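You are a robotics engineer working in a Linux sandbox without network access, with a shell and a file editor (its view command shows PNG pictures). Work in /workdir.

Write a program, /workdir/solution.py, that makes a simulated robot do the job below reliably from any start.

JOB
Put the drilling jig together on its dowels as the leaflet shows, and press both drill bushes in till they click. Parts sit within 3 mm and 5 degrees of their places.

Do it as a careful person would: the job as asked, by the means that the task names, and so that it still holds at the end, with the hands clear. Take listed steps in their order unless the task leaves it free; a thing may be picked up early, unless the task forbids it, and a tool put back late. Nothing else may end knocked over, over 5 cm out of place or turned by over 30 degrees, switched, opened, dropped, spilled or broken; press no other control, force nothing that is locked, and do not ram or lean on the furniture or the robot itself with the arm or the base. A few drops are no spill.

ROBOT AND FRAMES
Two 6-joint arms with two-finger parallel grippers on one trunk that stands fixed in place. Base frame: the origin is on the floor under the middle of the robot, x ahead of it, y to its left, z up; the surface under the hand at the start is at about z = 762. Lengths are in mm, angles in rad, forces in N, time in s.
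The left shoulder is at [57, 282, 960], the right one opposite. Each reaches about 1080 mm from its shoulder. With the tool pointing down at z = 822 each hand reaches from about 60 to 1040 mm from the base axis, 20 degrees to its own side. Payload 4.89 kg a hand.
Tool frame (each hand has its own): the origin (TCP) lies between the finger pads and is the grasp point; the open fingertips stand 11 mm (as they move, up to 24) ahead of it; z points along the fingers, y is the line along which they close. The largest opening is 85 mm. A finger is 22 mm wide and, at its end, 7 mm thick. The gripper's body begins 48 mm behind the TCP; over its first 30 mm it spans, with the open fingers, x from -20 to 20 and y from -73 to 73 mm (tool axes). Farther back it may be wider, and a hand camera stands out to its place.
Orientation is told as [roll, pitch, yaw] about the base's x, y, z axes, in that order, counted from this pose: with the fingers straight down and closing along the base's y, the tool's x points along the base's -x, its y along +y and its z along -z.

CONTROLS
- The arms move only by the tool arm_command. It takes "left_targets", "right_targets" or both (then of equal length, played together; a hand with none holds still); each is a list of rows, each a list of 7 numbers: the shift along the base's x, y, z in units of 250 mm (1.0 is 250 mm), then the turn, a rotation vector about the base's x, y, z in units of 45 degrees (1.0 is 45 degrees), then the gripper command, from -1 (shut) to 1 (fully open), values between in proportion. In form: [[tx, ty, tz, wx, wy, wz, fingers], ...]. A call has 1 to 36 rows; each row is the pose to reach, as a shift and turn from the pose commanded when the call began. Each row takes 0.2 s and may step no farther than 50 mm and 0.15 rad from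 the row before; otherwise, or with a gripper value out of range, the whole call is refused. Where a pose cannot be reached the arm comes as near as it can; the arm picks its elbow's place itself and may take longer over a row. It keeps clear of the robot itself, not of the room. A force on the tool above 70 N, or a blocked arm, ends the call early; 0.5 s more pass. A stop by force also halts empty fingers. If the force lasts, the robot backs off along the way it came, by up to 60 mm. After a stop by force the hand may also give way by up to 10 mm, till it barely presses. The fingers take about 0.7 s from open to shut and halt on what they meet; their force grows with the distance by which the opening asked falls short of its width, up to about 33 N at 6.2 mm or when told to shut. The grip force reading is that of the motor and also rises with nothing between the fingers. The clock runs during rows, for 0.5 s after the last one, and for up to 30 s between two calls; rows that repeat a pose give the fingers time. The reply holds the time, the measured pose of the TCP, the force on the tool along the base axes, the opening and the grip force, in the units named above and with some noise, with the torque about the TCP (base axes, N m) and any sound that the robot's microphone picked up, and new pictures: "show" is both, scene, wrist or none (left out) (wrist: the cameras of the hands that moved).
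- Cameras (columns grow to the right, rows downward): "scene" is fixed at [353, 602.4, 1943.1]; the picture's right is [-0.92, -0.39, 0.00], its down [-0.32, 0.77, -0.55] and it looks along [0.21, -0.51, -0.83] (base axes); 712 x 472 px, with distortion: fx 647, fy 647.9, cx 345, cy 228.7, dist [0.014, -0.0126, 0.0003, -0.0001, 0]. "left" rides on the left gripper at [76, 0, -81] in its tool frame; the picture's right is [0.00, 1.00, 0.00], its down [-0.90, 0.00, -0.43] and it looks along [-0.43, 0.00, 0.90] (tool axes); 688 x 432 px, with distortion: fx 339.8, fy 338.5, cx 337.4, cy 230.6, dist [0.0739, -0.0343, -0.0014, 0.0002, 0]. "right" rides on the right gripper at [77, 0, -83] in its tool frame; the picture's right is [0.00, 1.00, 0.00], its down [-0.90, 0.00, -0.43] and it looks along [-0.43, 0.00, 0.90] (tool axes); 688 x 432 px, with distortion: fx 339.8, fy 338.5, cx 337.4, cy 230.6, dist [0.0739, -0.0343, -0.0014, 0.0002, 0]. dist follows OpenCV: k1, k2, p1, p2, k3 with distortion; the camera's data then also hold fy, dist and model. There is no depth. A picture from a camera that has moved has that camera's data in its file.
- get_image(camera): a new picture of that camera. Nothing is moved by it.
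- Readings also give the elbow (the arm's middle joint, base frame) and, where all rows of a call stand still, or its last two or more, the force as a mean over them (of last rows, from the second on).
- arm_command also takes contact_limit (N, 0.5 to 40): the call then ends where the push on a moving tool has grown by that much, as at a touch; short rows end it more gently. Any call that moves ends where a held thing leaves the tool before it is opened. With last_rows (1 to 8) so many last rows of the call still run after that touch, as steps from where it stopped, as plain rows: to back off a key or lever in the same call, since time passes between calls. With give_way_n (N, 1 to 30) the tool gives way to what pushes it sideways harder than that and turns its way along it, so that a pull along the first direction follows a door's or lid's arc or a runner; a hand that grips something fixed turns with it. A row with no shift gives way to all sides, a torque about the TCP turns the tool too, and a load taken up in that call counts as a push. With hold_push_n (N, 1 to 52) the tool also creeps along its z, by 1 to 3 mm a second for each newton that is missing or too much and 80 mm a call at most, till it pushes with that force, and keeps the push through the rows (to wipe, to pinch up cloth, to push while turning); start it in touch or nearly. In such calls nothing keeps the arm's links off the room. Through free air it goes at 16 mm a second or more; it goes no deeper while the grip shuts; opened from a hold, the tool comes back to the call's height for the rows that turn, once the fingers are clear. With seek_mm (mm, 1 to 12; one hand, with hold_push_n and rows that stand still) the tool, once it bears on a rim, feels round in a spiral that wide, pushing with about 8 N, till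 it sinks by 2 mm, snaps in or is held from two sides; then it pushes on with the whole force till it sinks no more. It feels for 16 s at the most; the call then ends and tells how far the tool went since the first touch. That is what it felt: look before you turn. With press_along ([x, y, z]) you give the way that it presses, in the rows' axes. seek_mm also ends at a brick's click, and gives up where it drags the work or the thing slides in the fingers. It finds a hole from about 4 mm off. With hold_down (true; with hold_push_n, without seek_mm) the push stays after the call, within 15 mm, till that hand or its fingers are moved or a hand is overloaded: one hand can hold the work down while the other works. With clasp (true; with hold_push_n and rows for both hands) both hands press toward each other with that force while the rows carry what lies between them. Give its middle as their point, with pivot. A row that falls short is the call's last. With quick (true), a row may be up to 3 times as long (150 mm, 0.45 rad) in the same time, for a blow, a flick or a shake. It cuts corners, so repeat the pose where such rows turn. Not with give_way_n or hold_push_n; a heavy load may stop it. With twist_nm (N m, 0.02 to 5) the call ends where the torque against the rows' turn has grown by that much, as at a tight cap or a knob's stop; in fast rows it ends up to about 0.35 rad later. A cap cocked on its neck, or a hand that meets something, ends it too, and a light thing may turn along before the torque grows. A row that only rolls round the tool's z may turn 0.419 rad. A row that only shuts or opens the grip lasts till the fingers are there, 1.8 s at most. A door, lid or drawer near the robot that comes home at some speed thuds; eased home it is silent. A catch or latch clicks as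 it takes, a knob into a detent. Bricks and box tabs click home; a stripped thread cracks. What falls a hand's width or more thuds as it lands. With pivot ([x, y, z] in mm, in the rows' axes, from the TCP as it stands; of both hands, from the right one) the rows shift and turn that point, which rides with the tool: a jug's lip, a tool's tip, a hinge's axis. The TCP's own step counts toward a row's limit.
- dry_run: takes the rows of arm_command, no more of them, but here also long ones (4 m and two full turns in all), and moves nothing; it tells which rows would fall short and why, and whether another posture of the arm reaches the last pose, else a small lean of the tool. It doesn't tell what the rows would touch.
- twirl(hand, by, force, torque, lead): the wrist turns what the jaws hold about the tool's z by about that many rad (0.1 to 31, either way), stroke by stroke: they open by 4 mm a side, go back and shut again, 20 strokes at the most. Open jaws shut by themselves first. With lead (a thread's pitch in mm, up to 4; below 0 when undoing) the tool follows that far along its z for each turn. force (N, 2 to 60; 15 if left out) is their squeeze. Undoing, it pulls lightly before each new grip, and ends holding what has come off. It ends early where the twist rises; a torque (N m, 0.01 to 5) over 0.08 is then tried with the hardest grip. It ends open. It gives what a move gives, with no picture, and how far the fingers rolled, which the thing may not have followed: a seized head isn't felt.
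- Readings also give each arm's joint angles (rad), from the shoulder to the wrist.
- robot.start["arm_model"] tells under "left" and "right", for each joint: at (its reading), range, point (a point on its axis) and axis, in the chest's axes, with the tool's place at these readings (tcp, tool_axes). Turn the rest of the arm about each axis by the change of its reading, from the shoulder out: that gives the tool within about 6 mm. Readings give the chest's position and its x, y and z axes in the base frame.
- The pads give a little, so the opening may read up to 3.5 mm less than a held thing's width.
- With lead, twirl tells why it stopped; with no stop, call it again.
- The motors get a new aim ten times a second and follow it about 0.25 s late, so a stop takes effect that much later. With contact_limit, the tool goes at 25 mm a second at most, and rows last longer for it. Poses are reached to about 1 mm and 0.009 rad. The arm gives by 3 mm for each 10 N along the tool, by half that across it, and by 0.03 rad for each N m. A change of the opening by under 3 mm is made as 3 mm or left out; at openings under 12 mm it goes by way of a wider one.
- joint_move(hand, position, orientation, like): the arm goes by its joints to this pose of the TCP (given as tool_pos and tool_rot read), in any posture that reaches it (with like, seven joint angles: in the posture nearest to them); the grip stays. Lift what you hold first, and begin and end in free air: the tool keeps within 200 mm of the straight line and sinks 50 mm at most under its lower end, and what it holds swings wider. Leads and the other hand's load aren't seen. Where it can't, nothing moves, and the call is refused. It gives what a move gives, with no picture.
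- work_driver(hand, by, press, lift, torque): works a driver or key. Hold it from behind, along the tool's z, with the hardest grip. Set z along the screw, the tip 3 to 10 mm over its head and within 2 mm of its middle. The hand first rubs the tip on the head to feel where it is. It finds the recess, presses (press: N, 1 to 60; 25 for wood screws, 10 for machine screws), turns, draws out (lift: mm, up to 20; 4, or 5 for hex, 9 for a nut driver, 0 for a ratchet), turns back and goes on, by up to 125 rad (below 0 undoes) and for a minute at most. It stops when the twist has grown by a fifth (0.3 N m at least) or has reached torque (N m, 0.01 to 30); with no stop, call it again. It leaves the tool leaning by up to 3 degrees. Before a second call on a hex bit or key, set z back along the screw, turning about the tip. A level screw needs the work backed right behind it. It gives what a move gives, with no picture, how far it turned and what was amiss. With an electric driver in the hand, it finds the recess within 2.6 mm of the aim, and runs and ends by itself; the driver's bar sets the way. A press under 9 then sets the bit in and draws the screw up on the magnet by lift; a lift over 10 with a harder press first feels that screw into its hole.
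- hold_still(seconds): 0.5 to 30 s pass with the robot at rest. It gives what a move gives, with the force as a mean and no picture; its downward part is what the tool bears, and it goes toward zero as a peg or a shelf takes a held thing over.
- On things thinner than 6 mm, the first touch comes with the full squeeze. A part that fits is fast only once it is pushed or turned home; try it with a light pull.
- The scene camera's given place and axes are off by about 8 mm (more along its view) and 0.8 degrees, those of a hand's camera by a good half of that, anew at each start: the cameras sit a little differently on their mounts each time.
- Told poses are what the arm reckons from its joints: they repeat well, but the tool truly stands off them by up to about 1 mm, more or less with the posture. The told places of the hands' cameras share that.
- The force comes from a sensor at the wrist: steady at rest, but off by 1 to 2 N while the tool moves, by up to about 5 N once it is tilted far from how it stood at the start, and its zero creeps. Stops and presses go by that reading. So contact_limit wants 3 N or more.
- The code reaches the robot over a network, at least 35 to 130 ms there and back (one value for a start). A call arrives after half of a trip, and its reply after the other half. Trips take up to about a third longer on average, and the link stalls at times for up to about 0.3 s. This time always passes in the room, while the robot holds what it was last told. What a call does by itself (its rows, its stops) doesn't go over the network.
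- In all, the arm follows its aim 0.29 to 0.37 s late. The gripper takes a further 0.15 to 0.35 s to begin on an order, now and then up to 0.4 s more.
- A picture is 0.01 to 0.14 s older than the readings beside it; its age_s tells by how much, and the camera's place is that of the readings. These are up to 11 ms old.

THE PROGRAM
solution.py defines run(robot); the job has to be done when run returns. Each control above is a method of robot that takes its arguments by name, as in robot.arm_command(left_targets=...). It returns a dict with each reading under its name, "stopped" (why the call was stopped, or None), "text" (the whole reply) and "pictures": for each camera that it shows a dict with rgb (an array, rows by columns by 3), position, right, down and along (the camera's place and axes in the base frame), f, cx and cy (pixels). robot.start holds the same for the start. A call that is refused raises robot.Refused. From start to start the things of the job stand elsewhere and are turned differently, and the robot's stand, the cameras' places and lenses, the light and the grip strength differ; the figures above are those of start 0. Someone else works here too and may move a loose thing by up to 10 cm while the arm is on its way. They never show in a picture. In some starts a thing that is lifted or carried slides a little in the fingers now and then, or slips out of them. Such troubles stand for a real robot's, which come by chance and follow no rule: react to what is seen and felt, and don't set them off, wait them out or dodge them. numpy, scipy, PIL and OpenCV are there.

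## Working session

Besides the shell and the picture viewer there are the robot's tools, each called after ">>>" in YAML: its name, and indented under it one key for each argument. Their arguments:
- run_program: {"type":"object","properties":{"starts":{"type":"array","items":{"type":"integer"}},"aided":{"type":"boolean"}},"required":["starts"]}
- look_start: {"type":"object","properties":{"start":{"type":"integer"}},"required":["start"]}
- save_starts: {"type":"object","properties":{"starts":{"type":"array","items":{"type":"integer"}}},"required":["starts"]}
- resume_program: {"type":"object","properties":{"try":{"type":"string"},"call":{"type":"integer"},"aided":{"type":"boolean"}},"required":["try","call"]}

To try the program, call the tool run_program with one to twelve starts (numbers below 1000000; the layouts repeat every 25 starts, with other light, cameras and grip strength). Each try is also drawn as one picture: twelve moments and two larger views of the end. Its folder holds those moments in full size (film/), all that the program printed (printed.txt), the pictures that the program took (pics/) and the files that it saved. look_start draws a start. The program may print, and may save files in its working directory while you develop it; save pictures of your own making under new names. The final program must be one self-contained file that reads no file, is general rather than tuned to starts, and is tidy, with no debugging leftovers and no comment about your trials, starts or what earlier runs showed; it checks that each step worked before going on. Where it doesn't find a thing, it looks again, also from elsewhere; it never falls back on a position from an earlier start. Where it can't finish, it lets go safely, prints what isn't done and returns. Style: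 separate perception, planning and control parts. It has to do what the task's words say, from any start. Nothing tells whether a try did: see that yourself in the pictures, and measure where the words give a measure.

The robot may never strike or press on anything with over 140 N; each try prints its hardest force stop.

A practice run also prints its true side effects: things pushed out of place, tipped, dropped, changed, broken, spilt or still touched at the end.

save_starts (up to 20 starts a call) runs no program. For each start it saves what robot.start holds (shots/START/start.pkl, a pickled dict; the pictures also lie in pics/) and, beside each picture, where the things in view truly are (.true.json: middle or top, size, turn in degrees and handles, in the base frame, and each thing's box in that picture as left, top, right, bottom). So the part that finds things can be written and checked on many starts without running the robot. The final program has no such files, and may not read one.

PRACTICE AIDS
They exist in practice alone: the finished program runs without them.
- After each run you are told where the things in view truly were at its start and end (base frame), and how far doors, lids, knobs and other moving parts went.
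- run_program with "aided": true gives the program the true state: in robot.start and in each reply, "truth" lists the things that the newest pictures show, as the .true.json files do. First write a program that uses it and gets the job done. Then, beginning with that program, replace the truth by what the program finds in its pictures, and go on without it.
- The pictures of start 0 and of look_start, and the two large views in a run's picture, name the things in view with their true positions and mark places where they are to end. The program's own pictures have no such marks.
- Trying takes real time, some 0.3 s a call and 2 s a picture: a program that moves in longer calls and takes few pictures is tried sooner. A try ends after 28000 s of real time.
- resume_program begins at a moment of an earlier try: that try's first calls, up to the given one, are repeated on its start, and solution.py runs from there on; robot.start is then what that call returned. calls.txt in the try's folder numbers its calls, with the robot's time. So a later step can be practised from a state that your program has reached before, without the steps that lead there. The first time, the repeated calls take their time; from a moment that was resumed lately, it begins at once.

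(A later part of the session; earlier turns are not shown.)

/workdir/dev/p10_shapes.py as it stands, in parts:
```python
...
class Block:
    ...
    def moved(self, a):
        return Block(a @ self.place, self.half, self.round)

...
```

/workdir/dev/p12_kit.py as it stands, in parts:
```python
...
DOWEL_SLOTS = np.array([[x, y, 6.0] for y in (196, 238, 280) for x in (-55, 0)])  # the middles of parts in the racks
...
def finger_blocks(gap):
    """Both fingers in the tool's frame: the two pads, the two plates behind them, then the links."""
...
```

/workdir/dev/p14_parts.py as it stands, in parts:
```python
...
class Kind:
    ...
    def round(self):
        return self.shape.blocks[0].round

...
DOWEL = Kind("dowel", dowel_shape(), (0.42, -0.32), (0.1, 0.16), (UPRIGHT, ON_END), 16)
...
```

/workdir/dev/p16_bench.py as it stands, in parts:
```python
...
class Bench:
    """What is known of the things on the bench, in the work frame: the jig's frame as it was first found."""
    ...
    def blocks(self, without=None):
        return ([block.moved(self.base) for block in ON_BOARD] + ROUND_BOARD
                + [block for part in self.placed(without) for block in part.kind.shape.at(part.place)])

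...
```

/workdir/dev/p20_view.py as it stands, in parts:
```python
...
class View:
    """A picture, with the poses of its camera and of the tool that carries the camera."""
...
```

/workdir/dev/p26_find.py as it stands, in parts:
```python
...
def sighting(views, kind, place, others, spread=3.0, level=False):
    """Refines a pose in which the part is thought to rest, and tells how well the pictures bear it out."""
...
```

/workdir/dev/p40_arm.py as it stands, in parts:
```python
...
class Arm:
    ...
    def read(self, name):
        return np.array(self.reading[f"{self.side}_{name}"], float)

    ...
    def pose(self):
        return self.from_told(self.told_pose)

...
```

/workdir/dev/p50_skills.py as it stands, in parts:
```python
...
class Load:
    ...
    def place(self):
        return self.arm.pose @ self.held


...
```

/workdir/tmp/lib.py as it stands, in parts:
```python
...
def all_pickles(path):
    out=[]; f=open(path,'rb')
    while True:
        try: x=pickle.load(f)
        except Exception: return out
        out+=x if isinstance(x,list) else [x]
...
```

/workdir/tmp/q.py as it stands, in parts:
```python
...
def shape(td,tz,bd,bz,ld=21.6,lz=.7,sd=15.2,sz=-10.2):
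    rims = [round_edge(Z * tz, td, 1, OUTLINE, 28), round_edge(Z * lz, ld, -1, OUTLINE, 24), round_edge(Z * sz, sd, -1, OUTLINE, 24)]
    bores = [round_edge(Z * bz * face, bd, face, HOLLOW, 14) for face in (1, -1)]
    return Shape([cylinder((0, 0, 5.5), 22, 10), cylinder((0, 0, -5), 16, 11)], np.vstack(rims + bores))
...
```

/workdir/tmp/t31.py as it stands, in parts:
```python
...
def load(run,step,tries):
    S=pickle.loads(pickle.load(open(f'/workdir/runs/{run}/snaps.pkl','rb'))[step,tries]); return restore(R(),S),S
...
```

```bash
cd /workdir; cat dev/p34_hold.py dev/p40_arm.py dev/xlib.py
```

```text
# ======================================================================================
# Planning: how to hold a part, and where to set it down if one grasp won't do
# ======================================================================================

LEEWAY = 9.0      # how much wider than a part the fingers open
STAND_OFF = 50.0  # how far back from a grasp the hand takes its last look
STOP_COST = 2.0   # of setting a part down and taking it up anew, in the terms of all costs below


@dataclass
class Grasps:
    """Ways to hold a part: the tool's poses in its frame, the gaps of the fingers, and what speaks against each."""

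    tools: np.ndarray
    widths: np.ndarray
    costs: np.ndarray


def grasp_cost(kind, tool, width):
    """Grows as the pads' patch of contact gets small or far from the part's middle; infinite if the part is in the way."""
    body, back, tip = kind.shape.blocks[0], inverse(tool), tip_ahead(width)
    half = np.array([3.2, 3.2, body.half[2]]) if kind.round else body.half
    middle = carry(back, body.place[:3, 3])
    patch = np.stack(np.broadcast_arrays(np.arange(-10.5, 11)[:, None], middle[1], tip - 0.5 - np.arange(24)), -1)
    patch = patch[(np.abs(carry(inverse(body.place) @ tool, patch)) < half).all(-1)]
    area = len(patch) * (3 if kind.round else 1)
    skin = carry(back, kind.skin)
    if (area < 100 or (skin[np.abs(skin[:, 0]) < 24, 2] < tip - 52).any()
            or min(block.distance(skin).min() for block in HAND_BODY) < 8):
        return np.inf
    return 70 / min(area, 380) + (np.linalg.norm(patch.mean(0) - middle) / 32) ** 2


@functools.cache
def grasps_of(kind):
    """The grasps of a kind, less those that its symmetries give."""
    body, found = kind.shape.blocks[0], []
    for axis in (1, 2) if kind.round else np.flatnonzero(body.half < 32):
        closing, width = np.eye(3)[axis], np.ptp(kind.skin[:, axis]).round()
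        short, long = sorted({0, 1, 2} - {axis}, key=lambda i: i if kind.round else body.half[i])
        anchors = np.array([0, 0.3, -0.3, 0.6, -0.6]) * max(body.half[long], 12)
        angles = [0] if kind.round and axis == 2 else range(0, 180 if kind.reversible else 360, 15)
        for angle, anchor, depth in itertools.product(angles, anchors, range(-5, 14, 2)):
            approach = turn(closing * rad(angle)) @ np.eye(3)[short]
            middle = body.place[:3, 3] * (1 - closing) + anchor * np.eye(3)[long] + (depth - tip_ahead(width)) * approach
            tool = pose(middle, frame(approach, np.cross(closing, approach)))
            found.append((tool, width, grasp_cost(kind, tool, width)))
    return Grasps(*map(np.array, zip(*(grasp for grasp in found if grasp[2] < 8))))


def backed(tools, distance):
    return tools @ pose(-Z * distance)


def room_costs(terrain, tools, width, opening):
    """Infinite where the hand can't come in, close and open; above 0 where that is tight."""
    fits = np.ones(len(tools), bool)
    for gap, distance in ((width, 0), (opening, 0), (opening, 20), (opening, STAND_OFF)):
        fits[fits] = hand_fits(terrain, backed(tools[fits], distance), gap)
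    costs = np.where(fits, 0.0, np.inf)
    costs[fits] += 0.1 * ~hand_fits(terrain, tools[fits], width, 1.5) + 0.3 * ~hand_fits(terrain, tools[fits], opening, 3)
    return costs


def reach_costs(terrain, kinematics, tools, rise):
    """Infinite where the arm can't get to the pose, back from it and up; above 0 near its limits."""
    joints = kinematics.joints(tools)
    fits, slack = arm_fits(terrain, kinematics, joints), kinematics.slack(joints)
    for away in (backed(tools, STAND_OFF), shifted(tools, Z * rise)):
        slack[fits] = np.minimum(slack[fits], kinematics.slack(kinematics.joints(away[fits])))
    return np.where(fits & (slack > 0.03), 0.04 / np.maximum(slack, 0.03) + 0.02 * joints[:, 5] ** 2, np.inf)


@dataclass
class Holds:
    """For each arm and grasp, the best way to hold a part at one place."""

    costs: np.ndarray   # arms x grasps
    tools: np.ndarray   # the tool's poses
    places: np.ndarray  # the part's poses, turned by the symmetry that goes with the grasp

    def best(self, further):
        """The indices of arm and grasp for which these costs and further ones are least, and their sum."""
        total = self.costs + further
        return np.unravel_index(total.argmin(), total.shape), total.min()


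def holds_at(terrain, reaches, kind, grasps, place, easy_lean=rad(60), rise=40.0, skew=0.0):
    """How the arms can hold a part at a place. With a skew, the fingers come in tipped and turn the part as they close."""
    places = place @ kind.symmetries
    tips = np.array([pose(Z * tip_ahead(width)) for width in grasps.widths])
    tools = places[:, None] @ (grasps.tools @ tips @ pose(rotation=turn(X * skew)) @ np.linalg.inv(tips))
    lean = np.arccos(np.clip(-tools[..., 2, 2], -1, 1))
    tip = np.arcsin(np.clip(np.abs(tools[..., 2, 1]), 0, 1))
    by_girth = kind.round & (np.abs(grasps.tools[:, 2, 1]) < 0.5)
    usable = (lean < rad(66)) & (tip < np.where(by_girth, rad(12), rad(40)))
    costs = np.full((len(reaches), *lean.shape), np.inf)
    for k, kinematics in enumerate(reaches):
        costs[k, usable] = reach_costs(terrain, kinematics, tools[usable], rise)
    for width in np.unique(grasps.widths):
        some = np.isfinite(costs).any(0) & (grasps.widths == width)
        costs[:, some] += room_costs(terrain, tools[some], width, opening_for(width, skew))
    costs += (lean / easy_lean) ** 2 + tip**2 + 10 * abs(skew)
    best = costs.argmin(1)
    return Holds(costs.min(1), tools[best, np.arange(len(tips))], places[best])


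def opening_for(width, skew=0.0):
    return min(width + LEEWAY + 30 * abs(skew), OPEN)


def resting_stops(terrain, base, kind):
    """Poses on free spots of the board and the bench in which a part can be set down, each with its cost."""
    spots = np.array(list(itertools.product(range(-240, 160, 20), range(-280, 300, 20), [0.0])))
    spots[:, 2] = terrain.height(spots)
    room = sum(terrain.height(spots, margin) < spots[:, 2] + 1 for margin in (25, 40, 55, 70, 90, 115))
    room = room + 0.5 * (terrain.height(spots, 150) < 0) - np.abs(np.abs(spots[:, 1]) - 140) / 1000
    inside = ON_BOARD[0].moved(base).distance(spots * (0.9, 1, 0) + (BOARD_LEVEL - 6) * Z) < -5.9
    stops = []
    for level, side in itertools.product((BOARD_LEVEL, BENCH_LEVEL), (1, -1)):
        some = (np.abs(spots[:, 2] - level) < 1) & (spots[:, 1] * side >= 0) & (inside | (level == BENCH_LEVEL))
        spot = spots[np.argmax(np.where(some, room, -1))]
        for rest in kind.rests[:3]:
            heights = kind.skin @ rest[2]
            crowded = terrain.height(spot, np.ptp(heights)) > 0
            cost = STOP_COST + 0.2 * (level == BENCH_LEVEL) + np.ptp(heights) / 120 * (1 + crowded)
            standing = kind.round and abs(rest[2, 2]) > 0.99
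            for yaw in [0] if standing else range(0, 180 if kind.reversible else 360, 30):
                place = pose(spot - Z * heights.min(), turn(Z * rad(yaw)) @ rest)
                under = carry(place, kind.skin)
                if terrain.height(under).min() > spot[2] - 1 and terrain.height(under, 15).max() < spot[2] + 1:
                    stops.append((place, cost))
    return stops


@dataclass
class Move:
    """One hand's hold on a part, to take it up or to put it down."""

    hand: int
    tool: np.ndarray
    place: np.ndarray
    width: float
    cost: float
    skew: float = 0.0
    home: bool = False  # whether the place is the part's place in the jig


class Route:
    """Plans a loose part's way into the jig, with stops on the bench where it has to change hands or grasps."""

    def __init__(self, bench, reaches, part, step):
        self.reaches, self.part, self.base, self.goal = reaches, part, bench.base, bench.goal(step)
        self.terrain, self.grasps = bench.terrain(part), grasps_of(part.kind)
        self.failed = [tool for _, tool, _ in bench.failed]
        self.direct = self.at_goal(reaches, self.grasps).costs

    def holds(self, reaches, grasps, place, **options):
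        return holds_at(self.terrain, reaches, self.part.kind, grasps, place, **options)

    def at_goal(self, reaches, grasps, short=0.0):
        return self.holds(reaches, grasps, shifted(self.goal, Z * short), easy_lean=rad(24), rise=self.part.kind.depth + 25)

    def stops(self):
        """The possible stops, each with the cost of the way on from it, and the costs of going on by each grasp."""
        stops = resting_stops(self.terrain, self.base, self.part.kind)
        holds = [self.holds(self.reaches, self.grasps, place).costs for place, _ in stops]
        onward, rest = self.direct, []
        for _ in range(3):
            rest = [cost + (hold + self.grasps.costs + onward).min() for (_, cost), hold in zip(stops, holds)]
            onward = np.min([self.direct] + [hold + cost for hold, cost in zip(holds, rest)], axis=0)
        return [(place, cost) for (place, _), cost in zip(stops, rest) if cost < np.inf], onward

    def taking(self, by_stops):
        """The best move to take the part up; its cost is that of the whole way."""
        moves = []
        for skew in (0, 0.2, -0.2, 0.4, -0.4) if by_stops and not self.part.kind.round else (0,):
            holds = self.holds(self.reaches, self.grasps, self.part.place, skew=skew)
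            for tool in self.failed:
                holds.costs += 1.5 * (np.abs(holds.tools - tool)[..., :3, :] < (0.2, 0.2, 0.2, 12)).all((-1, -2))
            best, cost = holds.best(self.grasps.costs + (self.stops[1] if by_stops else self.direct))
            moves.append(Move(best[0], holds.tools[best], holds.places[best], self.grasps.widths[best[1]], cost, skew))
        return min(moves, key=lambda move: move.cost)

    def putting(self, hand, held, width, bias):
        """The moves by which a hand that holds the part as given can put it down, the best first.

        The bias is added to the cost of going straight to the jig.
        """
        reach, grasp = self.reaches[hand:hand + 1], Grasps(inverse(held)[None], np.array([width]), np.zeros(1))

        def move(holds, cost, home=False):
            return Move(hand, holds.tools[0, 0], holds.places[0, 0], width, holds.costs[0, 0] + cost, home=home)

        home = min((move(self.at_goal(reach, grasp, short), short / 10 + bias, home=True) for short in (0, 2, 4)),
                   key=lambda move: move.cost)
        first = home.cost < STOP_COST + self.direct.min()
        if first:
            yield home
        others = [move(self.holds(reach, grasp, place), cost) for place, cost in self.stops[0]] + [home] * (not first)
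        yield from sorted((move for move in others if move.cost < np.inf), key=lambda move: move.cost)


def plan_step(bench, reaches, parts, step):
    """The route and the first move of whichever of the parts is best put in at a step."""
    def best(some, by_stops):
        routes = (Route(bench, reaches, part, step) for part in some)
        return min(((route, route.taking(by_stops)) for route in routes), key=lambda plan: plan[1].cost)

    direct = best(parts, by_stops=False)
    if direct[1].cost < 2 * STOP_COST + 0.5:
        return direct
    return min(direct, best(parts[:2], by_stops=True), key=lambda plan: plan[1].cost)


def plan_press(terrain, kinematics, point, near, way=np.zeros(3)):
    """A tool pose, as upright as can be and near to the given one, in which the shut fingertips touch a point.

    The hand has room to go the given way from there. None if there's no such pose.
    """
    tips = hand_points(0)[0]
    outward = unit((point - kinematics.shoulder) * (1, 1, 0))
    tools = []
    for tilt, yaw in itertools.product((0, 6, 12, 18, 25, 32), range(0, 360, 15)):
        axes = turn(np.cross(outward, Z) * rad(tilt)) @ tool_axes(rad(yaw))
        heights = tips @ axes[2]
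        tools.append(pose(point - axes @ tips[heights < heights.min() + 0.6].mean(0), axes))
    tools = np.array(tools)
    turns = np.linalg.norm(turn_of(tools[:, :3, :3] @ near[:3, :3].T), axis=1)
    costs = (np.arccos(np.clip(-tools[:, 2, 2], -1, 1)) / 0.3) ** 2 + 0.3 * turns
    for there in (tools, shifted(tools, way)):
        costs += np.where(hand_fits(terrain, shifted(there, 3 * Z), SHUT), reach_costs(terrain, kinematics, there, 30) / 2, np.inf)
    return tools[costs.argmin()] if costs.min() < np.inf else None


def plan_drag(bench, reaches, part):
    """The hand, its pose on a part's top and the shift that draw the part into the open; None if there are none."""
    terrain, skin, middle = bench.terrain(part), part.kind.skin, part.place[:3, 3]
    sunk = min(terrain.room(part.place[None], skin, 0)[0], 0) - 1
    top = middle + Z * (100 - min(block.entry(middle + 100 * Z, -Z) for block in part.kind.shape.at(part.place)))

    def cost(way):
        places = np.array([shifted(part.place, way * share) for share in np.linspace(0.2, 1, 5)])
        if terrain.room(places, skin, 0).min() < sunk:
            return np.inf
        clear = sum(terrain.room(places[-1:], skin, margin)[0] > sunk for margin in (4, 8, 12, 17, 23, 30, 40))
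        return np.linalg.norm(way) / 40 - clear + (terrain.height(middle) - terrain.height(middle + way)) / 6

    ways = [length * turn(Z * rad(angle))[0] for angle in range(0, 360, 30) for length in (20, 35, 50)]
    hands = sorted(range(len(reaches)), key=lambda hand: np.linalg.norm(reaches[hand].shoulder - middle))
    for way, hand in itertools.product(sorted((way for way in ways if cost(way) < np.inf), key=cost)[:8], hands):
        tool = plan_press(terrain, reaches[hand], top, reaches[hand].parked(), way)
        if tool is not None:
            return hand, tool, way
    return None


# ======================================================================================
# Control: one arm
# ======================================================================================

ROWS_PER_CALL, ROW_SHIFT, ROW_TURN = 36, 44.0, 0.135


class Trouble(Exception):
    """Something didn't go as planned; the text tells what."""


def rows_along(leg):
    """Poses along a leg, evenly spaced and each within one row's step of the one before."""
    shifts = np.linalg.norm(np.diff(leg[:, :3, 3], axis=0), axis=1)
    turns = np.linalg.norm(turn_of(leg[1:, :3, :3] @ leg[:-1, :3, :3].transpose(0, 2, 1)), axis=1)
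    along = np.r_[0, np.cumsum(np.maximum(shifts / ROW_SHIFT, turns / ROW_TURN) + 1e-9)]
    marks = np.interp(np.linspace(0, along[-1], int(along[-1]) + 2)[1:-1], along, np.arange(len(leg)))
    return [blend(leg[int(mark)], leg[int(mark) + 1], mark % 1) for mark in marks] + [leg[-1]]


class Arm:
    """Moves one hand. Its poses are those of the true gripper, in the work frame."""

    def __init__(self, robot, side):
        self.robot, self.side = robot, side
        self.sign = 1 if side == "left" else -1
        self.kinematics = Kinematics(robot.start, side)
        self.reading = robot.start
        self.opening = OPEN
        self.gripper = np.eye(4)
        self.mount = inverse(self.told_pose) @ told_place(robot.start["pictures"][side])
        self.cast = (0.0, 0.0)
        self.told_aim, self.averaged = self.told_pose, 1
        self.clicks = 0
        self.zero = np.zeros(3)  # what the force reads with nothing touched

    def read(self, name):
        return np.array(self.reading[f"{self.side}_{name}"], float)

    def from_told(self, tool):
        return inverse(self.kinematics.origin) @ tool @ self.gripper

    @property
    def told_pose(self):
        return pose(self.read("tool_pos"), Rotation.from_euler("xyz", self.read("tool_rot")).as_matrix() @ DOWN)

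    @property
    def pose(self):
        return self.from_told(self.told_pose)

    @property
    def aim(self):
        """The commanded pose. The tool scatters round it, so moves are reckoned from it and not from the last reading."""
        return self.from_told(self.told_aim)

    @property
    def gap(self):
        return float(self.read("finger_gap"))

    @property
    def force(self):
        return self.read("contact_force") @ self.kinematics.origin[:3, :3]

    def set_calibration(self, mount, gripper, base):
        """Takes the true places of camera and gripper, and moves the work frame onto the base."""
        self.gripper, self.mount = gripper, inverse(gripper) @ mount
        self.kinematics.origin = self.kinematics.origin @ pose(base[:3, 3], turn(Z * turn_of(base[:3, :3])[2]))

    def command(self, targets, touching=False, **options):
        """Plays one row for each pose; returns why it stopped, or None."""
        begin, targets = self.told_aim, self.kinematics.origin @ np.array(targets) @ inverse(self.gripper)
        fingers = np.clip(2 * self.opening / OPEN - 1, -1, 1)
        rows = [np.r_[(row - begin)[:3, 3] / 250, turn_of(row[:3, :3] @ begin[:3, :3].T) / (np.pi / 4), fingers].tolist()
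                for row in targets]
        try:
            self.reading = self.robot.arm_command(**{f"{self.side}_targets": rows}, **options)
        except self.robot.Refused as refusal:
            raise Trouble(f"a move was refused ({refusal})") from refusal
        stopped, aim = self.reading["stopped"], targets[-1]
        self.clicks += any(line.startswith("heard") and ("snap" in line or "click" in line)
                           for line in self.reading["text"].splitlines())
        if stopped and "row's line" in stopped:
            way = unit((aim - begin)[:3, 3])
            aim = pose(aim[:3, 3] + way * ((self.told_pose - aim)[:3, 3] @ way), aim[:3, :3])
        elif stopped or "hold_push_n" in options:
            aim, self.averaged = self.told_pose, 0
        if not stopped and not touching and np.linalg.norm(self.force) < 4:
            self.averaged = min(self.averaged + 1, 5)
            near = np.linalg.norm(offset(aim, self.told_pose) / (2, 2, 2, 0.02, 0.02, 0.02)) < 1
            aim = blend(aim, self.told_pose, 1 / self.averaged if near else 1)
        self.told_aim = aim
        return stopped

    def play(self, legs, **options):
        """Moves along legs of poses that begin at the aim; returns why it stopped, or None."""
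        rows = [row for leg in legs for row in rows_along(leg) + [leg[-1]]]
        for some in batches(rows, ROWS_PER_CALL):
            if stopped := self.command(some, **options):
                return stopped
        return None

    def follow(self, target, **options):
        """Moves to a pose on the straight way; returns why it stopped, or None."""
        return self.play([straight_leg(self.aim, target)], **options)

    def shift(self, way, pace=ROW_SHIFT, **options):
        """Moves the aim along a straight way, pace mm a row; returns why it stopped, or None."""
        count = min(int(np.linalg.norm(way) / pace) + 1, ROWS_PER_CALL)
        return self.command([shifted(self.aim, way * (k + 1) / count) for k in range(count)], **options)

    def stand(self, rows, **options):
        return self.command([self.aim] * rows, **options)

    def seek(self, force, width):
        """Feels round for the hole that a part stands on the rim of, and pushes it in."""
        self.stand(5, hold_push_n=force, press_along=[0, 0, -1], seek_mm=width)

    def push(self, target, force):
        """Pushes down toward a pose till the tool is there, bears that force or a click is heard; then eases off.

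        Under load the arm yields sideways too, which would cock the part; each step makes up for that.
        """
        clicks = self.clicks
        for _ in range(30):
            apart, felt = (target - self.pose)[:3, 3], self.force - self.zero
            log('      push',apart,felt)  #D
            if apart[2] > 0 or felt[2] > force or self.clicks > clicks:
                break
            aside = (np.clip(0.9 * apart, -0.8, 0.8) + felt / 7) * (1, 1, 0)
            if self.command([shifted(self.aim, aside - Z * np.clip((force + 2 - felt[2]) / 1.8, 1, 3))] * 2):
                break
        self.ease()

    def ease(self):
        """Takes the load off the tool without moving it."""
        if np.linalg.norm(self.force - self.zero) > 3:
            self.command([blend(self.aim, pose(self.pose[:3, 3], self.aim[:3, :3]), share) for share in (0.4, 0.7, 1)])

    def set_opening(self, opening):
        self.opening = opening
        self.stand(2)

    def picture(self):
        """A picture of the hand's camera, with the opening and the told pose that go with it."""
        self.stand(1, show="wrist")
        return self.reading["pictures"][self.side], self.gap, self.told_pose

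    def view_of(self, picture, gap, told_pose):
        return View(picture, self.mount, self.from_told(told_pose), gap, self.cast)

    def look(self):
        return self.view_of(*self.picture())


import pickle,time,traceback
np.set_printoptions(precision=1,suppress=True,linewidth=200,floatmode='fixed')
LOG=open('log.txt','w'); DEG=np.array([1,1,1,57.3,57.3,57.3])
def log(*a): print(*a,file=LOG); LOG.flush()
SAVED=open('views.pkl','wb'); import resource
def keep(tag,view,**kw):
    kw['items']=[((a.blocks and [(b.place,b.half,b.round) for b in a.blocks],a.edges) if isinstance(a,Shape) else a,p) for a,p in kw.get('items',[])]
    pickle.dump(dict(tag=tag,raw=view.raw,focal=view.focal,centre=view.centre,lens=view.lens,tool=view.tool,place=view.place,gap=view.gap,cast=view.cast,**kw),SAVED); SAVED.flush()
def said(arm):
    L=[l for l in arm.reading['text'].splitlines() if not l.startswith(('left_','right_','chest','time_s','left joints','right joints','hardest'))]
    return ' '.join('LIM' if 'as much as was asked' in l else 'went'+l.split('touch:')[1] if 'first touch:' in l else l.split('): ')[-1].split(';')[0][:90] for l in L)
def truth_error(arm,kind,place):
    """true place less the given one, both relative to the base as this arm has it"""
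    T=arm.robot.truth
    if not T: return ''
    o=arm.robot.base
    c=[t for t in T if t['name'].endswith(kind.name)]
    if not c or o is None: return ''
    p=carry(inverse(JOB[0].bench.base),place[:3,3]); R=turn(-Z*rad(o[1]+90))
    t=min(c,key=lambda t:np.linalg.norm(R@(t['centre']-o[0])-p))
    return f"TRUE{R@(t['centre']-o[0])-p} T{t['tilt']}"
JOB=[]; SNAPS={}; RESUME=None
def snapshot(job,step,tries):
    troubled=job.troubled
    P=job.bench.parts; L=job.load
    SNAPS[step,tries]=pickle.dumps(dict(call=job.robot.calls,step=step,tries=tries,troubled=troubled,base=job.bench.base,focus=job.focus,busy=[job.arms.index(a) for a in job.busy],
        parts=[(p.place,p.step) for p in P],first=[p.place for p in job.first_bench.parts],tbase=job.robot.base,failed=job.bench.failed,
        load=L and (job.arms.index(L.arm),P.index(L.part),L.held,L.width,L.sinking),
        arms=[({k:v for k,v in a.__dict__.items() if k not in('robot','kinematics','reading')},a.kinematics.__dict__) for a in job.arms]))
    pickle.dump(SNAPS,open('snaps.pkl','wb'))
def thaw(d):
    v=View.__new__(View); v.__dict__.update(d); v.raw=cv2.imdecode(d['raw'],1); v.size=np.array(v.raw.shape[1::-1]); v.eye=v.place[:3,3]
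    v.fingers=[b.moved(v.tool) for b in finger_blocks(v.gap)]; return v
def restore(robot,S):
    job=Job.__new__(Job); JOB.append(job); job.robot=robot; job.arms=[]; robot.calls=S['call']; robot.base=robot.base or S['tbase']
    for a,k in S['arms']:
        arm=Arm.__new__(Arm); arm.__dict__.update(a); arm.robot=robot; arm.sign=1 if arm.side=='left' else -1; arm.reading=robot.start; arm.kinematics=Kinematics.__new__(Kinematics); arm.kinematics.__dict__.update(k); job.arms.append(arm)
    job.reaches=[a.kinematics for a in job.arms]; job.bench=Bench(); job.bench.base=S['base']; job.first_bench=Bench(); job.unseen=[]; job.troubled=S['troubled']; job.bench.failed=S.get('failed',[]); job.focus=S['focus']; job.busy=[job.arms[i] for i in S['busy']]
    for p,q,(pl,st),f in zip(job.bench.parts,job.first_bench.parts,S['parts'],S['first']): p.place,p.step,q.place=pl,st,f
    job.first_views=[thaw(d) for d in S.get('views',[])]; L=S['load']
    job.load=L and Load(job.arms[L[0]],Route(job.bench,job.reaches,job.bench.parts[L[1]],S['step']),*L[2:])
    return job
class Spy:
    def __init__(s,r): s.r=r; s.start=r.start; s.Refused=r.Refused; s.now=0; s.truth=None; s.base=None; s.calls=-1; s.note(r.start)
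    def note(s,x):
        s.now=x.get('time_s',s.now); s.calls+=1
        for l in x.get('text','').splitlines():
            if 'hardest press' in l and l!=s.__dict__.get('hard'): s.hard=l; log('ARMHIT call',s.calls,l)
            if l.startswith('heard') and 'thud' in l: log('   THUD',l)
        if x.get('truth'):
            s.truth=x['truth']
            for t in s.truth:
                if t['name']=='jig base': s.base=(np.array(t['centre'])+(0,0,12),t['yaw'])
        return x
    def __getattr__(s,k): return lambda **kw: s.note(getattr(s.r,k)(**kw))
_run,_init=run,Job.__init__
def _init2(self,robot): JOB.append(self); _init(self,robot)
Job.__init__=_init2
def run(robot):
    robot=Spy(robot)
    try:
        if RESUME:
            import base64
            S=pickle.loads(base64.b64decode(RESUME)); job=restore(robot,S)
            job.do_step(S['step'])
            if S['more']: job.work(); job.leave()
        else: _run(robot)
        log('END',robot.now)
    except Exception: log(traceback.format_exc())
    finally: log('MEM',resource.getrusage(0).ru_maxrss//1024)
```

```bash
cd /workdir; cat tmp/margins.py; grep -n "spot dowel\|stock dowel\|take dowel\|TROUBLE\|STEP" runs/028_start126/log.txt | cut -c1-170 | head -60; ls runs | tail -30
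```

```text
import sys,re,glob,numpy as np,collections
N='pad pad dowel dowel dowel dowel dowel dowel fence guide stop bridge bush bush'.split()
D=collections.defaultdict(list); np.set_printoptions(precision=2,suppress=True,linewidth=200)
def vec(l): return np.array(re.search(r'\[(.*?)\]',l).group(1).split(),float)
for run in sys.argv[1:]:
  for d in sorted(glob.glob(f'/workdir/runs/{run}_start*')):
    last=None; tag=d.split('/')[-1][4:]
    for l in open(d+'/log.txt'):
        w=l.split()
        if not w: continue
        if w[0]=='STEP': k=N[int(w[1])]
        elif w[0]=='press': last=float(w[3])
        elif w[0]=='check':
            D['left',k].append((last,tag)); D['checksup',k].append((float(w[1]),tag)); D['checkoff',k].append((np.linalg.norm(vec(l)[:3]),tag)); D['checkn',k].append((int(w[3]),tag))
        elif w[0]=='held' and 'home True' in l: D['held',k].append((float(w[2]),tag))
        elif w[0]=='take': D['take',k].append((float(w[w.index('sup')+1]),tag))
        elif w[0]=='jig': D['jig','-'].append((float(w[2]),tag))
        elif w[0]=='final' and int(w[4])>40: D['final',N[int(w[1])]].append((float(w[2]),tag))
        elif w[0]=='spot': D['spot',w[-1+next(i for i,x in enumerate(w) if x[0]=='0' or x[0]=='1')]].append((float(next(x for x in w if x[0] in '01')),tag))
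for key in sorted(D):
    v=sorted(D[key]); print(f'{key[0]:9}{key[1]:7} n {len(v):3} med {v[len(v)//2][0]:.2f} low',' '.join(f'{x:.2f}' for x,_ in v[:4]),v[0][1],'high',' '.join(f'{x:.2f}' for x,_ in v[-3:]),v[-1][1])
11:  spot dowel 0.61 [ -0.0 196.0   6.0] [0.0 0.0 1.0]
12:  spot dowel 0.56 [-55.0 238.0   6.0] [-0.0 -0.0  1.0]
13:  spot dowel 0.55 [ -0.0 238.0   6.0] [0.0 0.0 1.0]
14:  spot dowel 0.54 [  0.0 280.0   6.0] [-0.0  0.0  1.0]
15:  spot dowel 0.53 [-55.0 196.0   6.0] [ 0.0 -0.0  1.0]
16:  spot dowel 0.37 [-140.0   77.0  -35.0] [ 1.0 -0.1  0.0]
17:STEP 0 try 0 t 112 call 51
27:STEP 1 try 0 t 163 call 74
37:STEP 2 try 0 t 202 call 96
38:  take dowel right lean 0 skew 0 w 10 cost 0.3 sup 0.60 merit 0.54 [-0.1  0.0 -0.1 -0.2 -0.0  0.0] at [-55.0 196.0   6.0] 
47:STEP 3 try 0 t 248 call 118
48:  take dowel left lean 0 skew 0 w 10 cost 0.3 sup 0.63 merit 0.61 [ 0.2  0.4 -0.0 -0.1 -0.0 -0.0] at [-56.0 238.0   6.0] 
71:STEP 4 try 0 t 309 call 153
72:  take dowel left lean 0 skew 0 w 10 cost 0.3 sup 0.62 merit 0.61 [-0.4  0.1 -0.0 -0.1 -0.0  0.0] at [ -0.0 196.0   6.0] 
81:STEP 5 try 0 t 352 call 175
82:  take dowel left lean 0 skew 0 w 10 cost 0.3 sup 0.56 merit 0.57 [-0.0  0.2 -0.0 -0.2 -0.0 -0.0] at [ -0.0 238.0   6.0] 
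91:STEP 6 try 0 t 393 call 197
92:  take dowel left lean 0 skew 0 w 10 cost 0.3 sup 0.66 merit 0.62 [ 0.2  0.4  0.1 -0.1  0.0 -0.0] at [  0.0 280.0   6.0] 
110:STEP 7 try 0 t 440 call 227
112:  stock dowel 0.23 0.38 [-140.0   80.0  -35.0]
113:STEP 7 try 1 t 462 call 233
116:  spot dowel 0.39 [-55.0 280.0   6.0] [-0.0  0.0  1.0]
117:  take dowel left lean 0 skew 0 w 10 cost 0.3 sup 0.55 merit 0.46 [ 0.4  0.1 -0.0  0.0  0.0 -0.0] at [-55.0 280.0   6.0] 
142:STEP 8 try 0 t 564 call 292
153:STEP 9 try 0 t 608 call 316
158:STEP 9 try 1 t 642 call 329
169:STEP 10 try 0 t 692 call 353
180:STEP 11 try 0 t 739 call 377
183:TROUBLE the fingers didn't close on the bush bridge as they should
184:STEP 11 try 1 t 753 call 384
199:STEP 12 try 0 t 805 call 413
216:STEP 13 try 0 t 849 call 441
020_start28
021_start28
022_start28
023_start28
023_start78
023_start81
023_start87
023_start88
023_start91
023_start95
023_start99
024_start28
025_start87
026_start101
026_start104
026_start105
026_start107
026_start110
026_start115
026_start119
026_start123
027_start119
028_start125
028_start126
028_start127
028_start133
028_start134
028_start136
028_start139
028_start144
```

```bash
cd /workdir; ls tmp | head -100; ls shots | head -40; python - <<'E'
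import json,glob
for s in sorted(glob.glob('shots/*'),key=lambda s:int(s.split('/')[1]))[:25]:
    T=[]
    for f in glob.glob(s+'/**/*.true.json',recursive=True):
        d=json.load(open(f)); T+= d if isinstance(d,list) else d.get('things',[])
    D={t['name']+str([round(x) for x in t['centre']]):t for t in T if 'dowel' in t['name'] and 'rack' not in t['name']}
    print(s,[ (round(t['centre'][2]),t.get('tilt')) for t in D.values()])
E
```

```text
a.png
b.png
brief.py
cal1.py
cal2.py
callat.py
e.py
ed.py
fake.py
fing.py
fix1.py
fix2.py
fix3.py
fixfake.py
last.py
lib.py
list.py
m0.png
m1.py
m12.png
m18.png
m2.py
m24.png
m3.py
m4.py
m6.png
margins.py
mc.py
mc0.txt
mc1.txt
mc2.txt
mem.py
mont.py
mount_004_start0_left.pkl
mount_004_start0_right.pkl
mount_004_start7_left.pkl
mount_004_start7_right.pkl
moved.py
o1.txt
o2.txt
q.py
res.py
resume.py
s1.txt
s2.txt
sim.py
t1.py
t10.py
t11.py
t12.py
t13.py
t14.py
t15.py
t16.py
t17.py
t18.py
t2.py
t3.py
t30.py
t31.py
t4.py
t5.py
t6.py
t7.py
t8.py
t9.py
v1.py
v2.py
v3.py
0
1
10
11
12
13
14
15
16
17
18
19
2
20
21
22
23
24
3
4
5
6
7
8
9
shots/0 [(804, 0), (804, 0), (804, 0), (804, 0), (804, 0), (804, 0)]
shots/1 [(804, 0), (804, 0), (804, 0), (804, 0), (804, 0), (804, 0)]
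shots/2 [(804, 0), (804, 0), (804, 0), (804, 0), (804, 0), (804, 0)]
shots/3 [(804, 0), (804, 0), (804, 0), (804, 0), (804, 0), (804, 0)]
shots/4 [(804, 0), (804, 0), (804, 0), (804, 0), (804, 0), (804, 0)]
shots/5 [(804, 0), (804, 0), (804, 0), (804, 0), (804, 0), (804, 0)]
shots/6 [(804, 0), (804, 0), (804, 0), (804, 0), (804, 0), (804, 0)]
shots/7 [(804, 0), (804, 0), (804, 0), (804, 0), (804, 0), (804, 0)]
shots/8 [(804, 0), (804, 0), (804, 0), (804, 0), (804, 0), (804, 0)]
shots/9 [(804, 0), (804, 0), (804, 0), (804, 0), (804, 0), (804, 0)]
shots/10 [(804, 0), (804, 0), (804, 0), (804, 0), (804, 0), (804, 0)]
shots/11 [(804, 0), (804, 0), (804, 0), (804, 0), (804, 0), (804, 0)]
shots/12 [(804, 0), (804, 0), (804, 0), (804, 0), (804, 0), (804, 0)]
shots/13 [(804, 0), (804, 0), (804, 0), (804, 0), (804, 0), (804, 0)]
shots/14 [(804, 0), (804, 0), (804, 0), (804, 0), (804, 0), (804, 0)]
shots/15 [(804, 0), (804, 0), (804, 0), (804, 0), (804, 0), (804, 0)]
shots/16 [(804, 0), (804, 0), (804, 0), (804, 0), (804, 0), (804, 0)]
shots/17 [(804, 0), (804, 0), (804, 0), (804, 0), (804, 0), (804, 0)]
shots/18 [(804, 0), (804, 0), (804, 0), (804, 0), (804, 0), (804, 0)]
shots/19 [(804, 0), (804, 0), (804, 0), (804, 0), (804, 0), (804, 0)]
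shots/20 [(804, 0), (804, 0), (804, 0), (804, 0), (804, 0), (804, 0)]
shots/21 [(804, 0), (804, 0), (804, 0), (804, 0), (804, 0), (804, 0)]
shots/22 [(804, 0), (804, 0), (804, 0), (804, 0), (804, 0), (804, 0)]
shots/23 [(804, 0), (804, 0), (804, 0), (804, 0), (804, 0), (804, 0)]
shots/24 [(804, 0), (804, 0), (804, 0), (804, 0), (804, 0), (804, 0)]
```

```bash
cd /workdir; cat tmp/lib.py | head -40; cat tmp/last.py; python - <<'E'
import pickle
f=open('/workdir/runs/028_start126/views.pkl','rb'); L=[]
while True:
    try: L.append(pickle.load(f))
    except EOFError: break
print([d['tag'] for d in L])
E
```

```text
import glob,pickle,sys,time
for _f in sorted(glob.glob('/workdir/dev/p[0-8]*.py')): exec(compile(open(_f).read(),_f,'exec'))
np.set_printoptions(precision=3,suppress=True,linewidth=170)
def draw(view,items,k=2,crop=None,gamma=.75):
    im=(255*np.clip(view.rgb[:,:,::-1]/255.,0,1)**gamma).astype(np.uint8)
    im=cv2.resize(im,None,fx=k,fy=k,interpolation=cv2.INTER_CUBIC)
    for it in items:
        sh,pl=it[:2]; col=it[2] if len(it)>2 else (0,255,0)
        P=carry(pl,sh.seen_from(carry(inverse(pl),view.eye))[0]) if hasattr(sh,'edges') else carry(pl,sh)
        for u in view.project(P): cv2.circle(im,tuple(((u+.5)*k).astype(int)),1 if k>2 or col[2] else 0,col,-1)
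    if crop is not None:
        c=(view.project(np.array(crop[0],float))*k).astype(int); r=crop[1]*k
        im=cv2.copyMakeBorder(im,2000,2000,2000,2000,0); c+=2000
        im=im[c[1]-r:c[1]+r,c[0]-r:c[0]+r]
    return np.ascontiguousarray(im[::-1,::-1])
def grid(ims,n,path='/workdir/tmp/a.png'):
    ims=list(ims)
    while len(ims)%n: ims.append(ims[0]*0)
    cv2.imwrite(path,np.vstack([np.hstack(ims[i:i+n]) for i in range(0,len(ims),n)]))
def old_views(run,file,calrun):
    out=[]
    for s in pickle.load(open(f'/workdir/runs/{run}/{file}','rb')):
        if isinstance(s,tuple):
            pic=s[0]; side='right' if len(out)<11 else 'left'; gap=85.2
        else: pic,side,gap=s['pic'],s['side'],s['gap']
        m,G,b,M=pickle.load(open(f'/workdir/tmp/mount_{calrun}_{side}.pkl','rb'))
        v=View(pic,inverse(G)@m,told_place(pic)@inverse(M)@G,gap); v.base=b; out.append(v)
    return out
def ortho(v,z,xr,yr,k=4,step=10):
    xs=np.arange(xr[1],xr[0],-1/k); ys=np.arange(yr[1],yr[0],-1/k)
    P=np.stack(np.broadcast_arrays(xs[:,None],ys[None],z),-1)
    im=sample(v.rgb,v.project(carry(v.base,P)))
    im=np.ascontiguousarray((255*(im[:,:,::-1]/255.)**.75).astype(np.uint8))
    for x in range(-400,400,step):
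        for y in range(-500,500,step):
            cv2.circle(im,(int((yr[1]-y)*k),int((xr[1]-x)*k)),2 if x%50==0 and y%50==0 else 1,(255,0,0) if x%50==0 and y%50==0 else (0,0,0),-1)
    return im
def all_pickles(path):
    out=[]; f=open(path,'rb')
    while True:
# last.py RUN_start ... : the last wrist picture(s) of each try
import sys,glob,cv2,numpy as np
ims=[]
for r in sys.argv[1:]:
    P=sorted(p for p in glob.glob(f'/workdir/runs/{r}/pics/*') if p.endswith(('.png','.jpg')))
    im=cv2.imread(P[-2]); im=(255*(im/255.)**.75).astype(np.uint8)[::-1,::-1].copy(); cv2.putText(im,r,(8,22),0,.7,(255,255,255),2); ims.append(im)
n=min(len(ims),3)
while len(ims)%n: ims.append(ims[0]*0)
cv2.imwrite('/workdir/tmp/a.png',np.vstack([np.hstack(ims[i:i+n]) for i in range(0,len(ims),n)]))
['survey', 'survey', 'survey', 'survey', 'survey', 'survey', 'survey', 'survey', 'survey', 'survey', 'survey', 'survey', 'survey', 'survey', 'survey', 'survey', 'take', 'held', 'held', 'jig', 'jig', 'check', 'take', 'held', 'held', 'jig', 'jig', 'check', 'take', 'held', 'held', 'jig', 'jig', 'check', 'take', 'held', 'held', 'jig', 'jig', 'check', 'take', 'held', 'held', 'jig', 'jig', 'check', 'take', 'held', 'held', 'jig', 'jig', 'check', 'take', 'held', 'held', 'jig', 'jig', 'check', 'survey', 'survey', 'survey', 'survey', 'survey', 'survey', 'jig', 'survey', 'survey', 'survey', 'survey', 'survey', 'survey', 'survey', 'survey', 'take', 'held', 'held', 'jig', 'jig', 'check', 'take', 'held', 'held', 'jig', 'jig', 'check', 'take', 'held', 'held', 'take', 'held', 'held', 'jig', 'jig', 'check', 'take', 'held', 'held', 'jig', 'jig', 'check', 'take', 'survey', 'survey', 'survey', 'jig', 'take', 'held', 'held', 'jig', 'jig', 'check', 'take', 'held', 'held', 'jig', 'jig', 'check', 'take', 'held', 'held',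 'jig', 'jig', 'check', 'survey', 'survey', 'survey', 'jig']
```

```bash
cd /workdir; sed -n 40,80p tmp/lib.py; cat > tmp/rack.py <<'E'
exec(open('/workdir/tmp/lib.py').read())
def mk(d):
    v=View.__new__(View); v.__dict__.update(d); v.size=np.array(v.raw.shape[1::-1]); v.eye=v.place[:3,3]
    v.fingers=[b.moved(v.tool) for b in finger_blocks(v.gap)]; return v
for r in sys.argv[1:]:
  for d in sorted(glob.glob(f'/workdir/runs/{r}_start*')):
    L=all_pickles(d+'/views.pkl')
    first=[mk(x) for x in L[:8] if x['tag']=='survey']
    b=Bench(); others=b.blocks()
    full=[sighting(first,DOWEL,pose(s),others,1.0,level=True) for s in DOWEL_SLOTS]
    print(d[-12:],'full',' '.join(f'{s.merit:.2f}/{s.support:.2f}' for s in full))
    # later survey groups
    S=pickle.load(open(d+'/snaps.pkl','rb'))
    groups=[];cur=[]
    nch=0
    for x in L[8:]:
        if x['tag']=='check': nch+=1
        if x['tag']=='survey': cur.append(mk(x))
        elif cur:
            if nch>=8: groups.append(cur)
            cur=[]
    for g in groups:
        e=[sighting(g,DOWEL,pose(s),others,1.0,level=True) for s in DOWEL_SLOTS]
        print('        empty',len(g),' '.join(f'{s.merit:.2f}/{s.support:.2f}' for s in e))
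E
cd tmp; timeout 550 python rack.py 028 026
```

```text
    while True:
        try: x=pickle.load(f)
        except Exception: return out
        out+=x if isinstance(x,list) else [x]
def load_views(run):
    out=[]
    for s in all_pickles(f'/workdir/runs/{run}/views.pkl'):
        v=View.__new__(View)
        if 'rgb' in s:
            r=s.pop('rgb'); r=r.astype(np.float32)/(256 if r.dtype==np.uint16 else 1); s['raw']=r+(r-cv2.GaussianBlur(r,(0,0),.7))*1.3
        v.__dict__.update(s); v.size=np.array(v.raw.shape[1::-1]); v.eye=v.place[:3,3]
        v.fingers=[] if v.gap is None else [b.moved(v.tool) for b in finger_blocks(v.gap)]; out.append(v)
    return out
import json
def start_of(s): return pickle.load(open(f'/workdir/shots/{s%25}/start.pkl','rb'))
def truth_of(s):
    seen={}
    for c in ('scene','left','right'):
        for x in json.load(open(f'/workdir/shots/{s%25}/pics/000_{c}.true.json'))['things']: seen[(x['name'],tuple(x['centre']))]=x
    dw=np.array([x['centre'] for x in seen.values() if 'dowel' in x['name']])
    return np.array([dw[:,0].max(),dw[:,1].max()-280,798]),list(seen.values())
KINDS={k.name:k for k in (PAD,DOWEL,FENCE,GUIDE,STOP,BRIDGE,BUSH)}; KINDS['long dowel']=DOWEL
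def true_pose(x,o):
    k=KINDS[x['name']]; c=np.array(x['centre'])-o; yaw=rad(x['yaw']); t=x['tilt']
    if k is BRIDGE: yaw+=np.pi/2
    R=turn(Z*yaw)
    if k.round: R=R@turn(Y*rad(t))
    elif t==90: R=R@ON_SIDE
    elif t:
        n=unit((c-np.clip(c,(-115,-310,-99),(185,310,99))))
        R=turn(np.cross(Z,n)*rad(t))@R
    return k,pose(c,R)
def true_parts(s):
    o,L=truth_of(s); return [true_pose(x,o)+(x['tilt'],) for x in L if x['name'] in KINDS]
DS=[50,51,53,54,55,57,60,63,65,69,72,73]
def survey_views(s):
    V=load_views(f'007_start{s}')
    for k in (0,8):
        for v in V[k:k+8]: v.cast=(0,0)
        c=colour_cast(V[k:k+4])
        for v in V[k:k+8]: v.cast=c; v.__dict__.pop('colours',None)
028_start125 full 0.51/0.56 0.57/0.62 0.53/0.57 0.58/0.68 0.45/0.55 0.61/0.76
        empty 3 0.28/0.08 0.25/0.14 0.00/0.00 0.00/0.00 0.00/0.00 0.00/0.00
028_start126 full 0.53/0.63 0.61/0.69 0.56/0.65 0.55/0.70 0.36/0.58 0.54/0.73
        empty 3 0.00/0.00 0.00/0.00 0.00/0.00 0.00/0.00 0.00/0.00 0.00/0.00
        empty 3 0.18/0.07 0.21/0.13 0.00/0.00 0.00/0.00 0.00/0.00 0.00/0.00
028_start127 full 0.52/0.62 0.63/0.71 0.56/0.62 0.59/0.72 0.55/0.63 0.60/0.77
        empty 3 0.26/0.06 0.19/0.14 0.00/0.00 0.31/0.13 0.00/0.00 0.00/0.00
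028_start133 full 0.50/0.53 0.60/0.64 0.53/0.59 0.59/0.70 0.50/0.54 0.60/0.74
        empty 3 0.00/0.10 0.15/0.21 0.03/0.09 0.17/0.18 0.00/0.11 0.25/0.26
        empty 3 0.23/0.09 0.24/0.14 0.00/0.00 0.00/0.00 0.00/0.00 0.00/0.00
028_start134 full 0.53/0.61 0.60/0.66 0.55/0.61 0.57/0.69 0.44/0.58 0.58/0.71
        empty 3 0.26/0.08 0.24/0.14 0.00/0.00 0.00/0.00 0.00/0.00 0.00/0.00
028_start136 full 0.50/0.50 0.59/0.63 0.55/0.61 0.59/0.69 0.50/0.50 0.56/0.66
        empty 3 0.26/0.08 0.23/0.14 0.00/0.00 0.00/0.00 0.00/0.00 0.00/0.00
028_start139 full 0.51/0.57 0.56/0.61 0.54/0.59 0.55/0.65 0.50/0.55 0.60/0.74
        empty 3 0.00/0.00 0.00/0.00 0.00/0.00 0.00/0.00 0.00/0.00 0.00/0.00
        empty 3 0.27/0.08 0.24/0.14 0.00/0.00 0.00/0.00 0.00/0.00 0.00/0.00
028_start144 full 0.56/0.66 0.62/0.67 0.55/0.63 0.59/0.72 0.53/0.61 0.60/0.75
        empty 3 0.28/0.08 0.23/0.15 0.00/0.00 0.00/0.00 0.00/0.00 0.00/0.00
026_start101 full 0.50/0.59 0.59/0.65 0.55/0.60 0.59/0.74 0.54/0.60 0.60/0.70
        empty 3 0.13/0.10 0.00/0.10 0.14/0.09 0.00/0.09 0.21/0.11 0.14/0.10
        empty 3 0.15/0.09 0.00/0.09 0.12/0.09 0.00/0.12 0.17/0.10 0.00/0.09
        empty 3 0.26/0.07 0.25/0.15 0.00/0.00 0.00/0.00 0.00/0.00 0.00/0.00
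026_start104 full 0.46/0.55 0.58/0.61 0.52/0.58 0.58/0.66 0.49/0.54 0.61/0.76
        empty 3 0.27/0.09 0.26/0.15 0.00/0.00 0.00/0.00 0.00/0.00 0.00/0.00
026_start105 full 0.55/0.62 0.60/0.64 0.53/0.58 0.58/0.67 0.52/0.60 0.61/0.76
        empty 3 0.20/0.08 0.25/0.15 0.00/0.00 0.00/0.00 0.00/0.00 0.00/0.00
026_start107 full 0.52/0.63 0.59/0.67 0.57/0.68 0.55/0.70 0.37/0.60 0.51/0.72
        empty 3 0.00/0.00 0.00/0.00 0.00/0.00 0.00/0.00 0.00/0.00 0.00/0.00
        empty 3 0.19/0.07 0.24/0.15 0.00/0.00 0.00/0.00 0.00/0.00 0.00/0.00
026_start110 full 0.49/0.54 0.59/0.63 0.51/0.55 0.58/0.68 0.49/0.53 0.60/0.75
        empty 3 0.28/0.08 0.23/0.12 0.00/0.00 0.25/0.09 0.00/0.00 0.00/0.00
026_start115 full 0.51/0.59 0.57/0.61 0.53/0.60 0.53/0.65 0.49/0.56 0.58/0.72
        empty 3 0.28/0.08 0.23/0.14 0.00/0.00 0.19/0.10 0.00/0.00 0.00/0.00
026_start119 full 0.52/0.57 0.58/0.62 0.54/0.59 0.58/0.70 0.48/0.55 0.58/0.67
        empty 3 0.13/0.10 0.00/0.17 0.15/0.09 0.00/0.10 0.27/0.12 0.00/0.00
        empty 3 0.12/0.08 0.00/0.08 0.18/0.09 0.00/0.08 0.16/0.15 0.00/0.15
026_start123 full 0.56/0.60 0.63/0.72 0.52/0.60 0.59/0.76 0.52/0.57 0.58/0.75
        empty 3 0.00/0.00 0.00/0.00 0.00/0.00 0.00/0.00 0.00/0.00 0.00/0.00
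        empty 3 0.26/0.09 0.23/0.12 0.00/0.00 0.00/0.00 0.00/0.00 0.00/0.00
```

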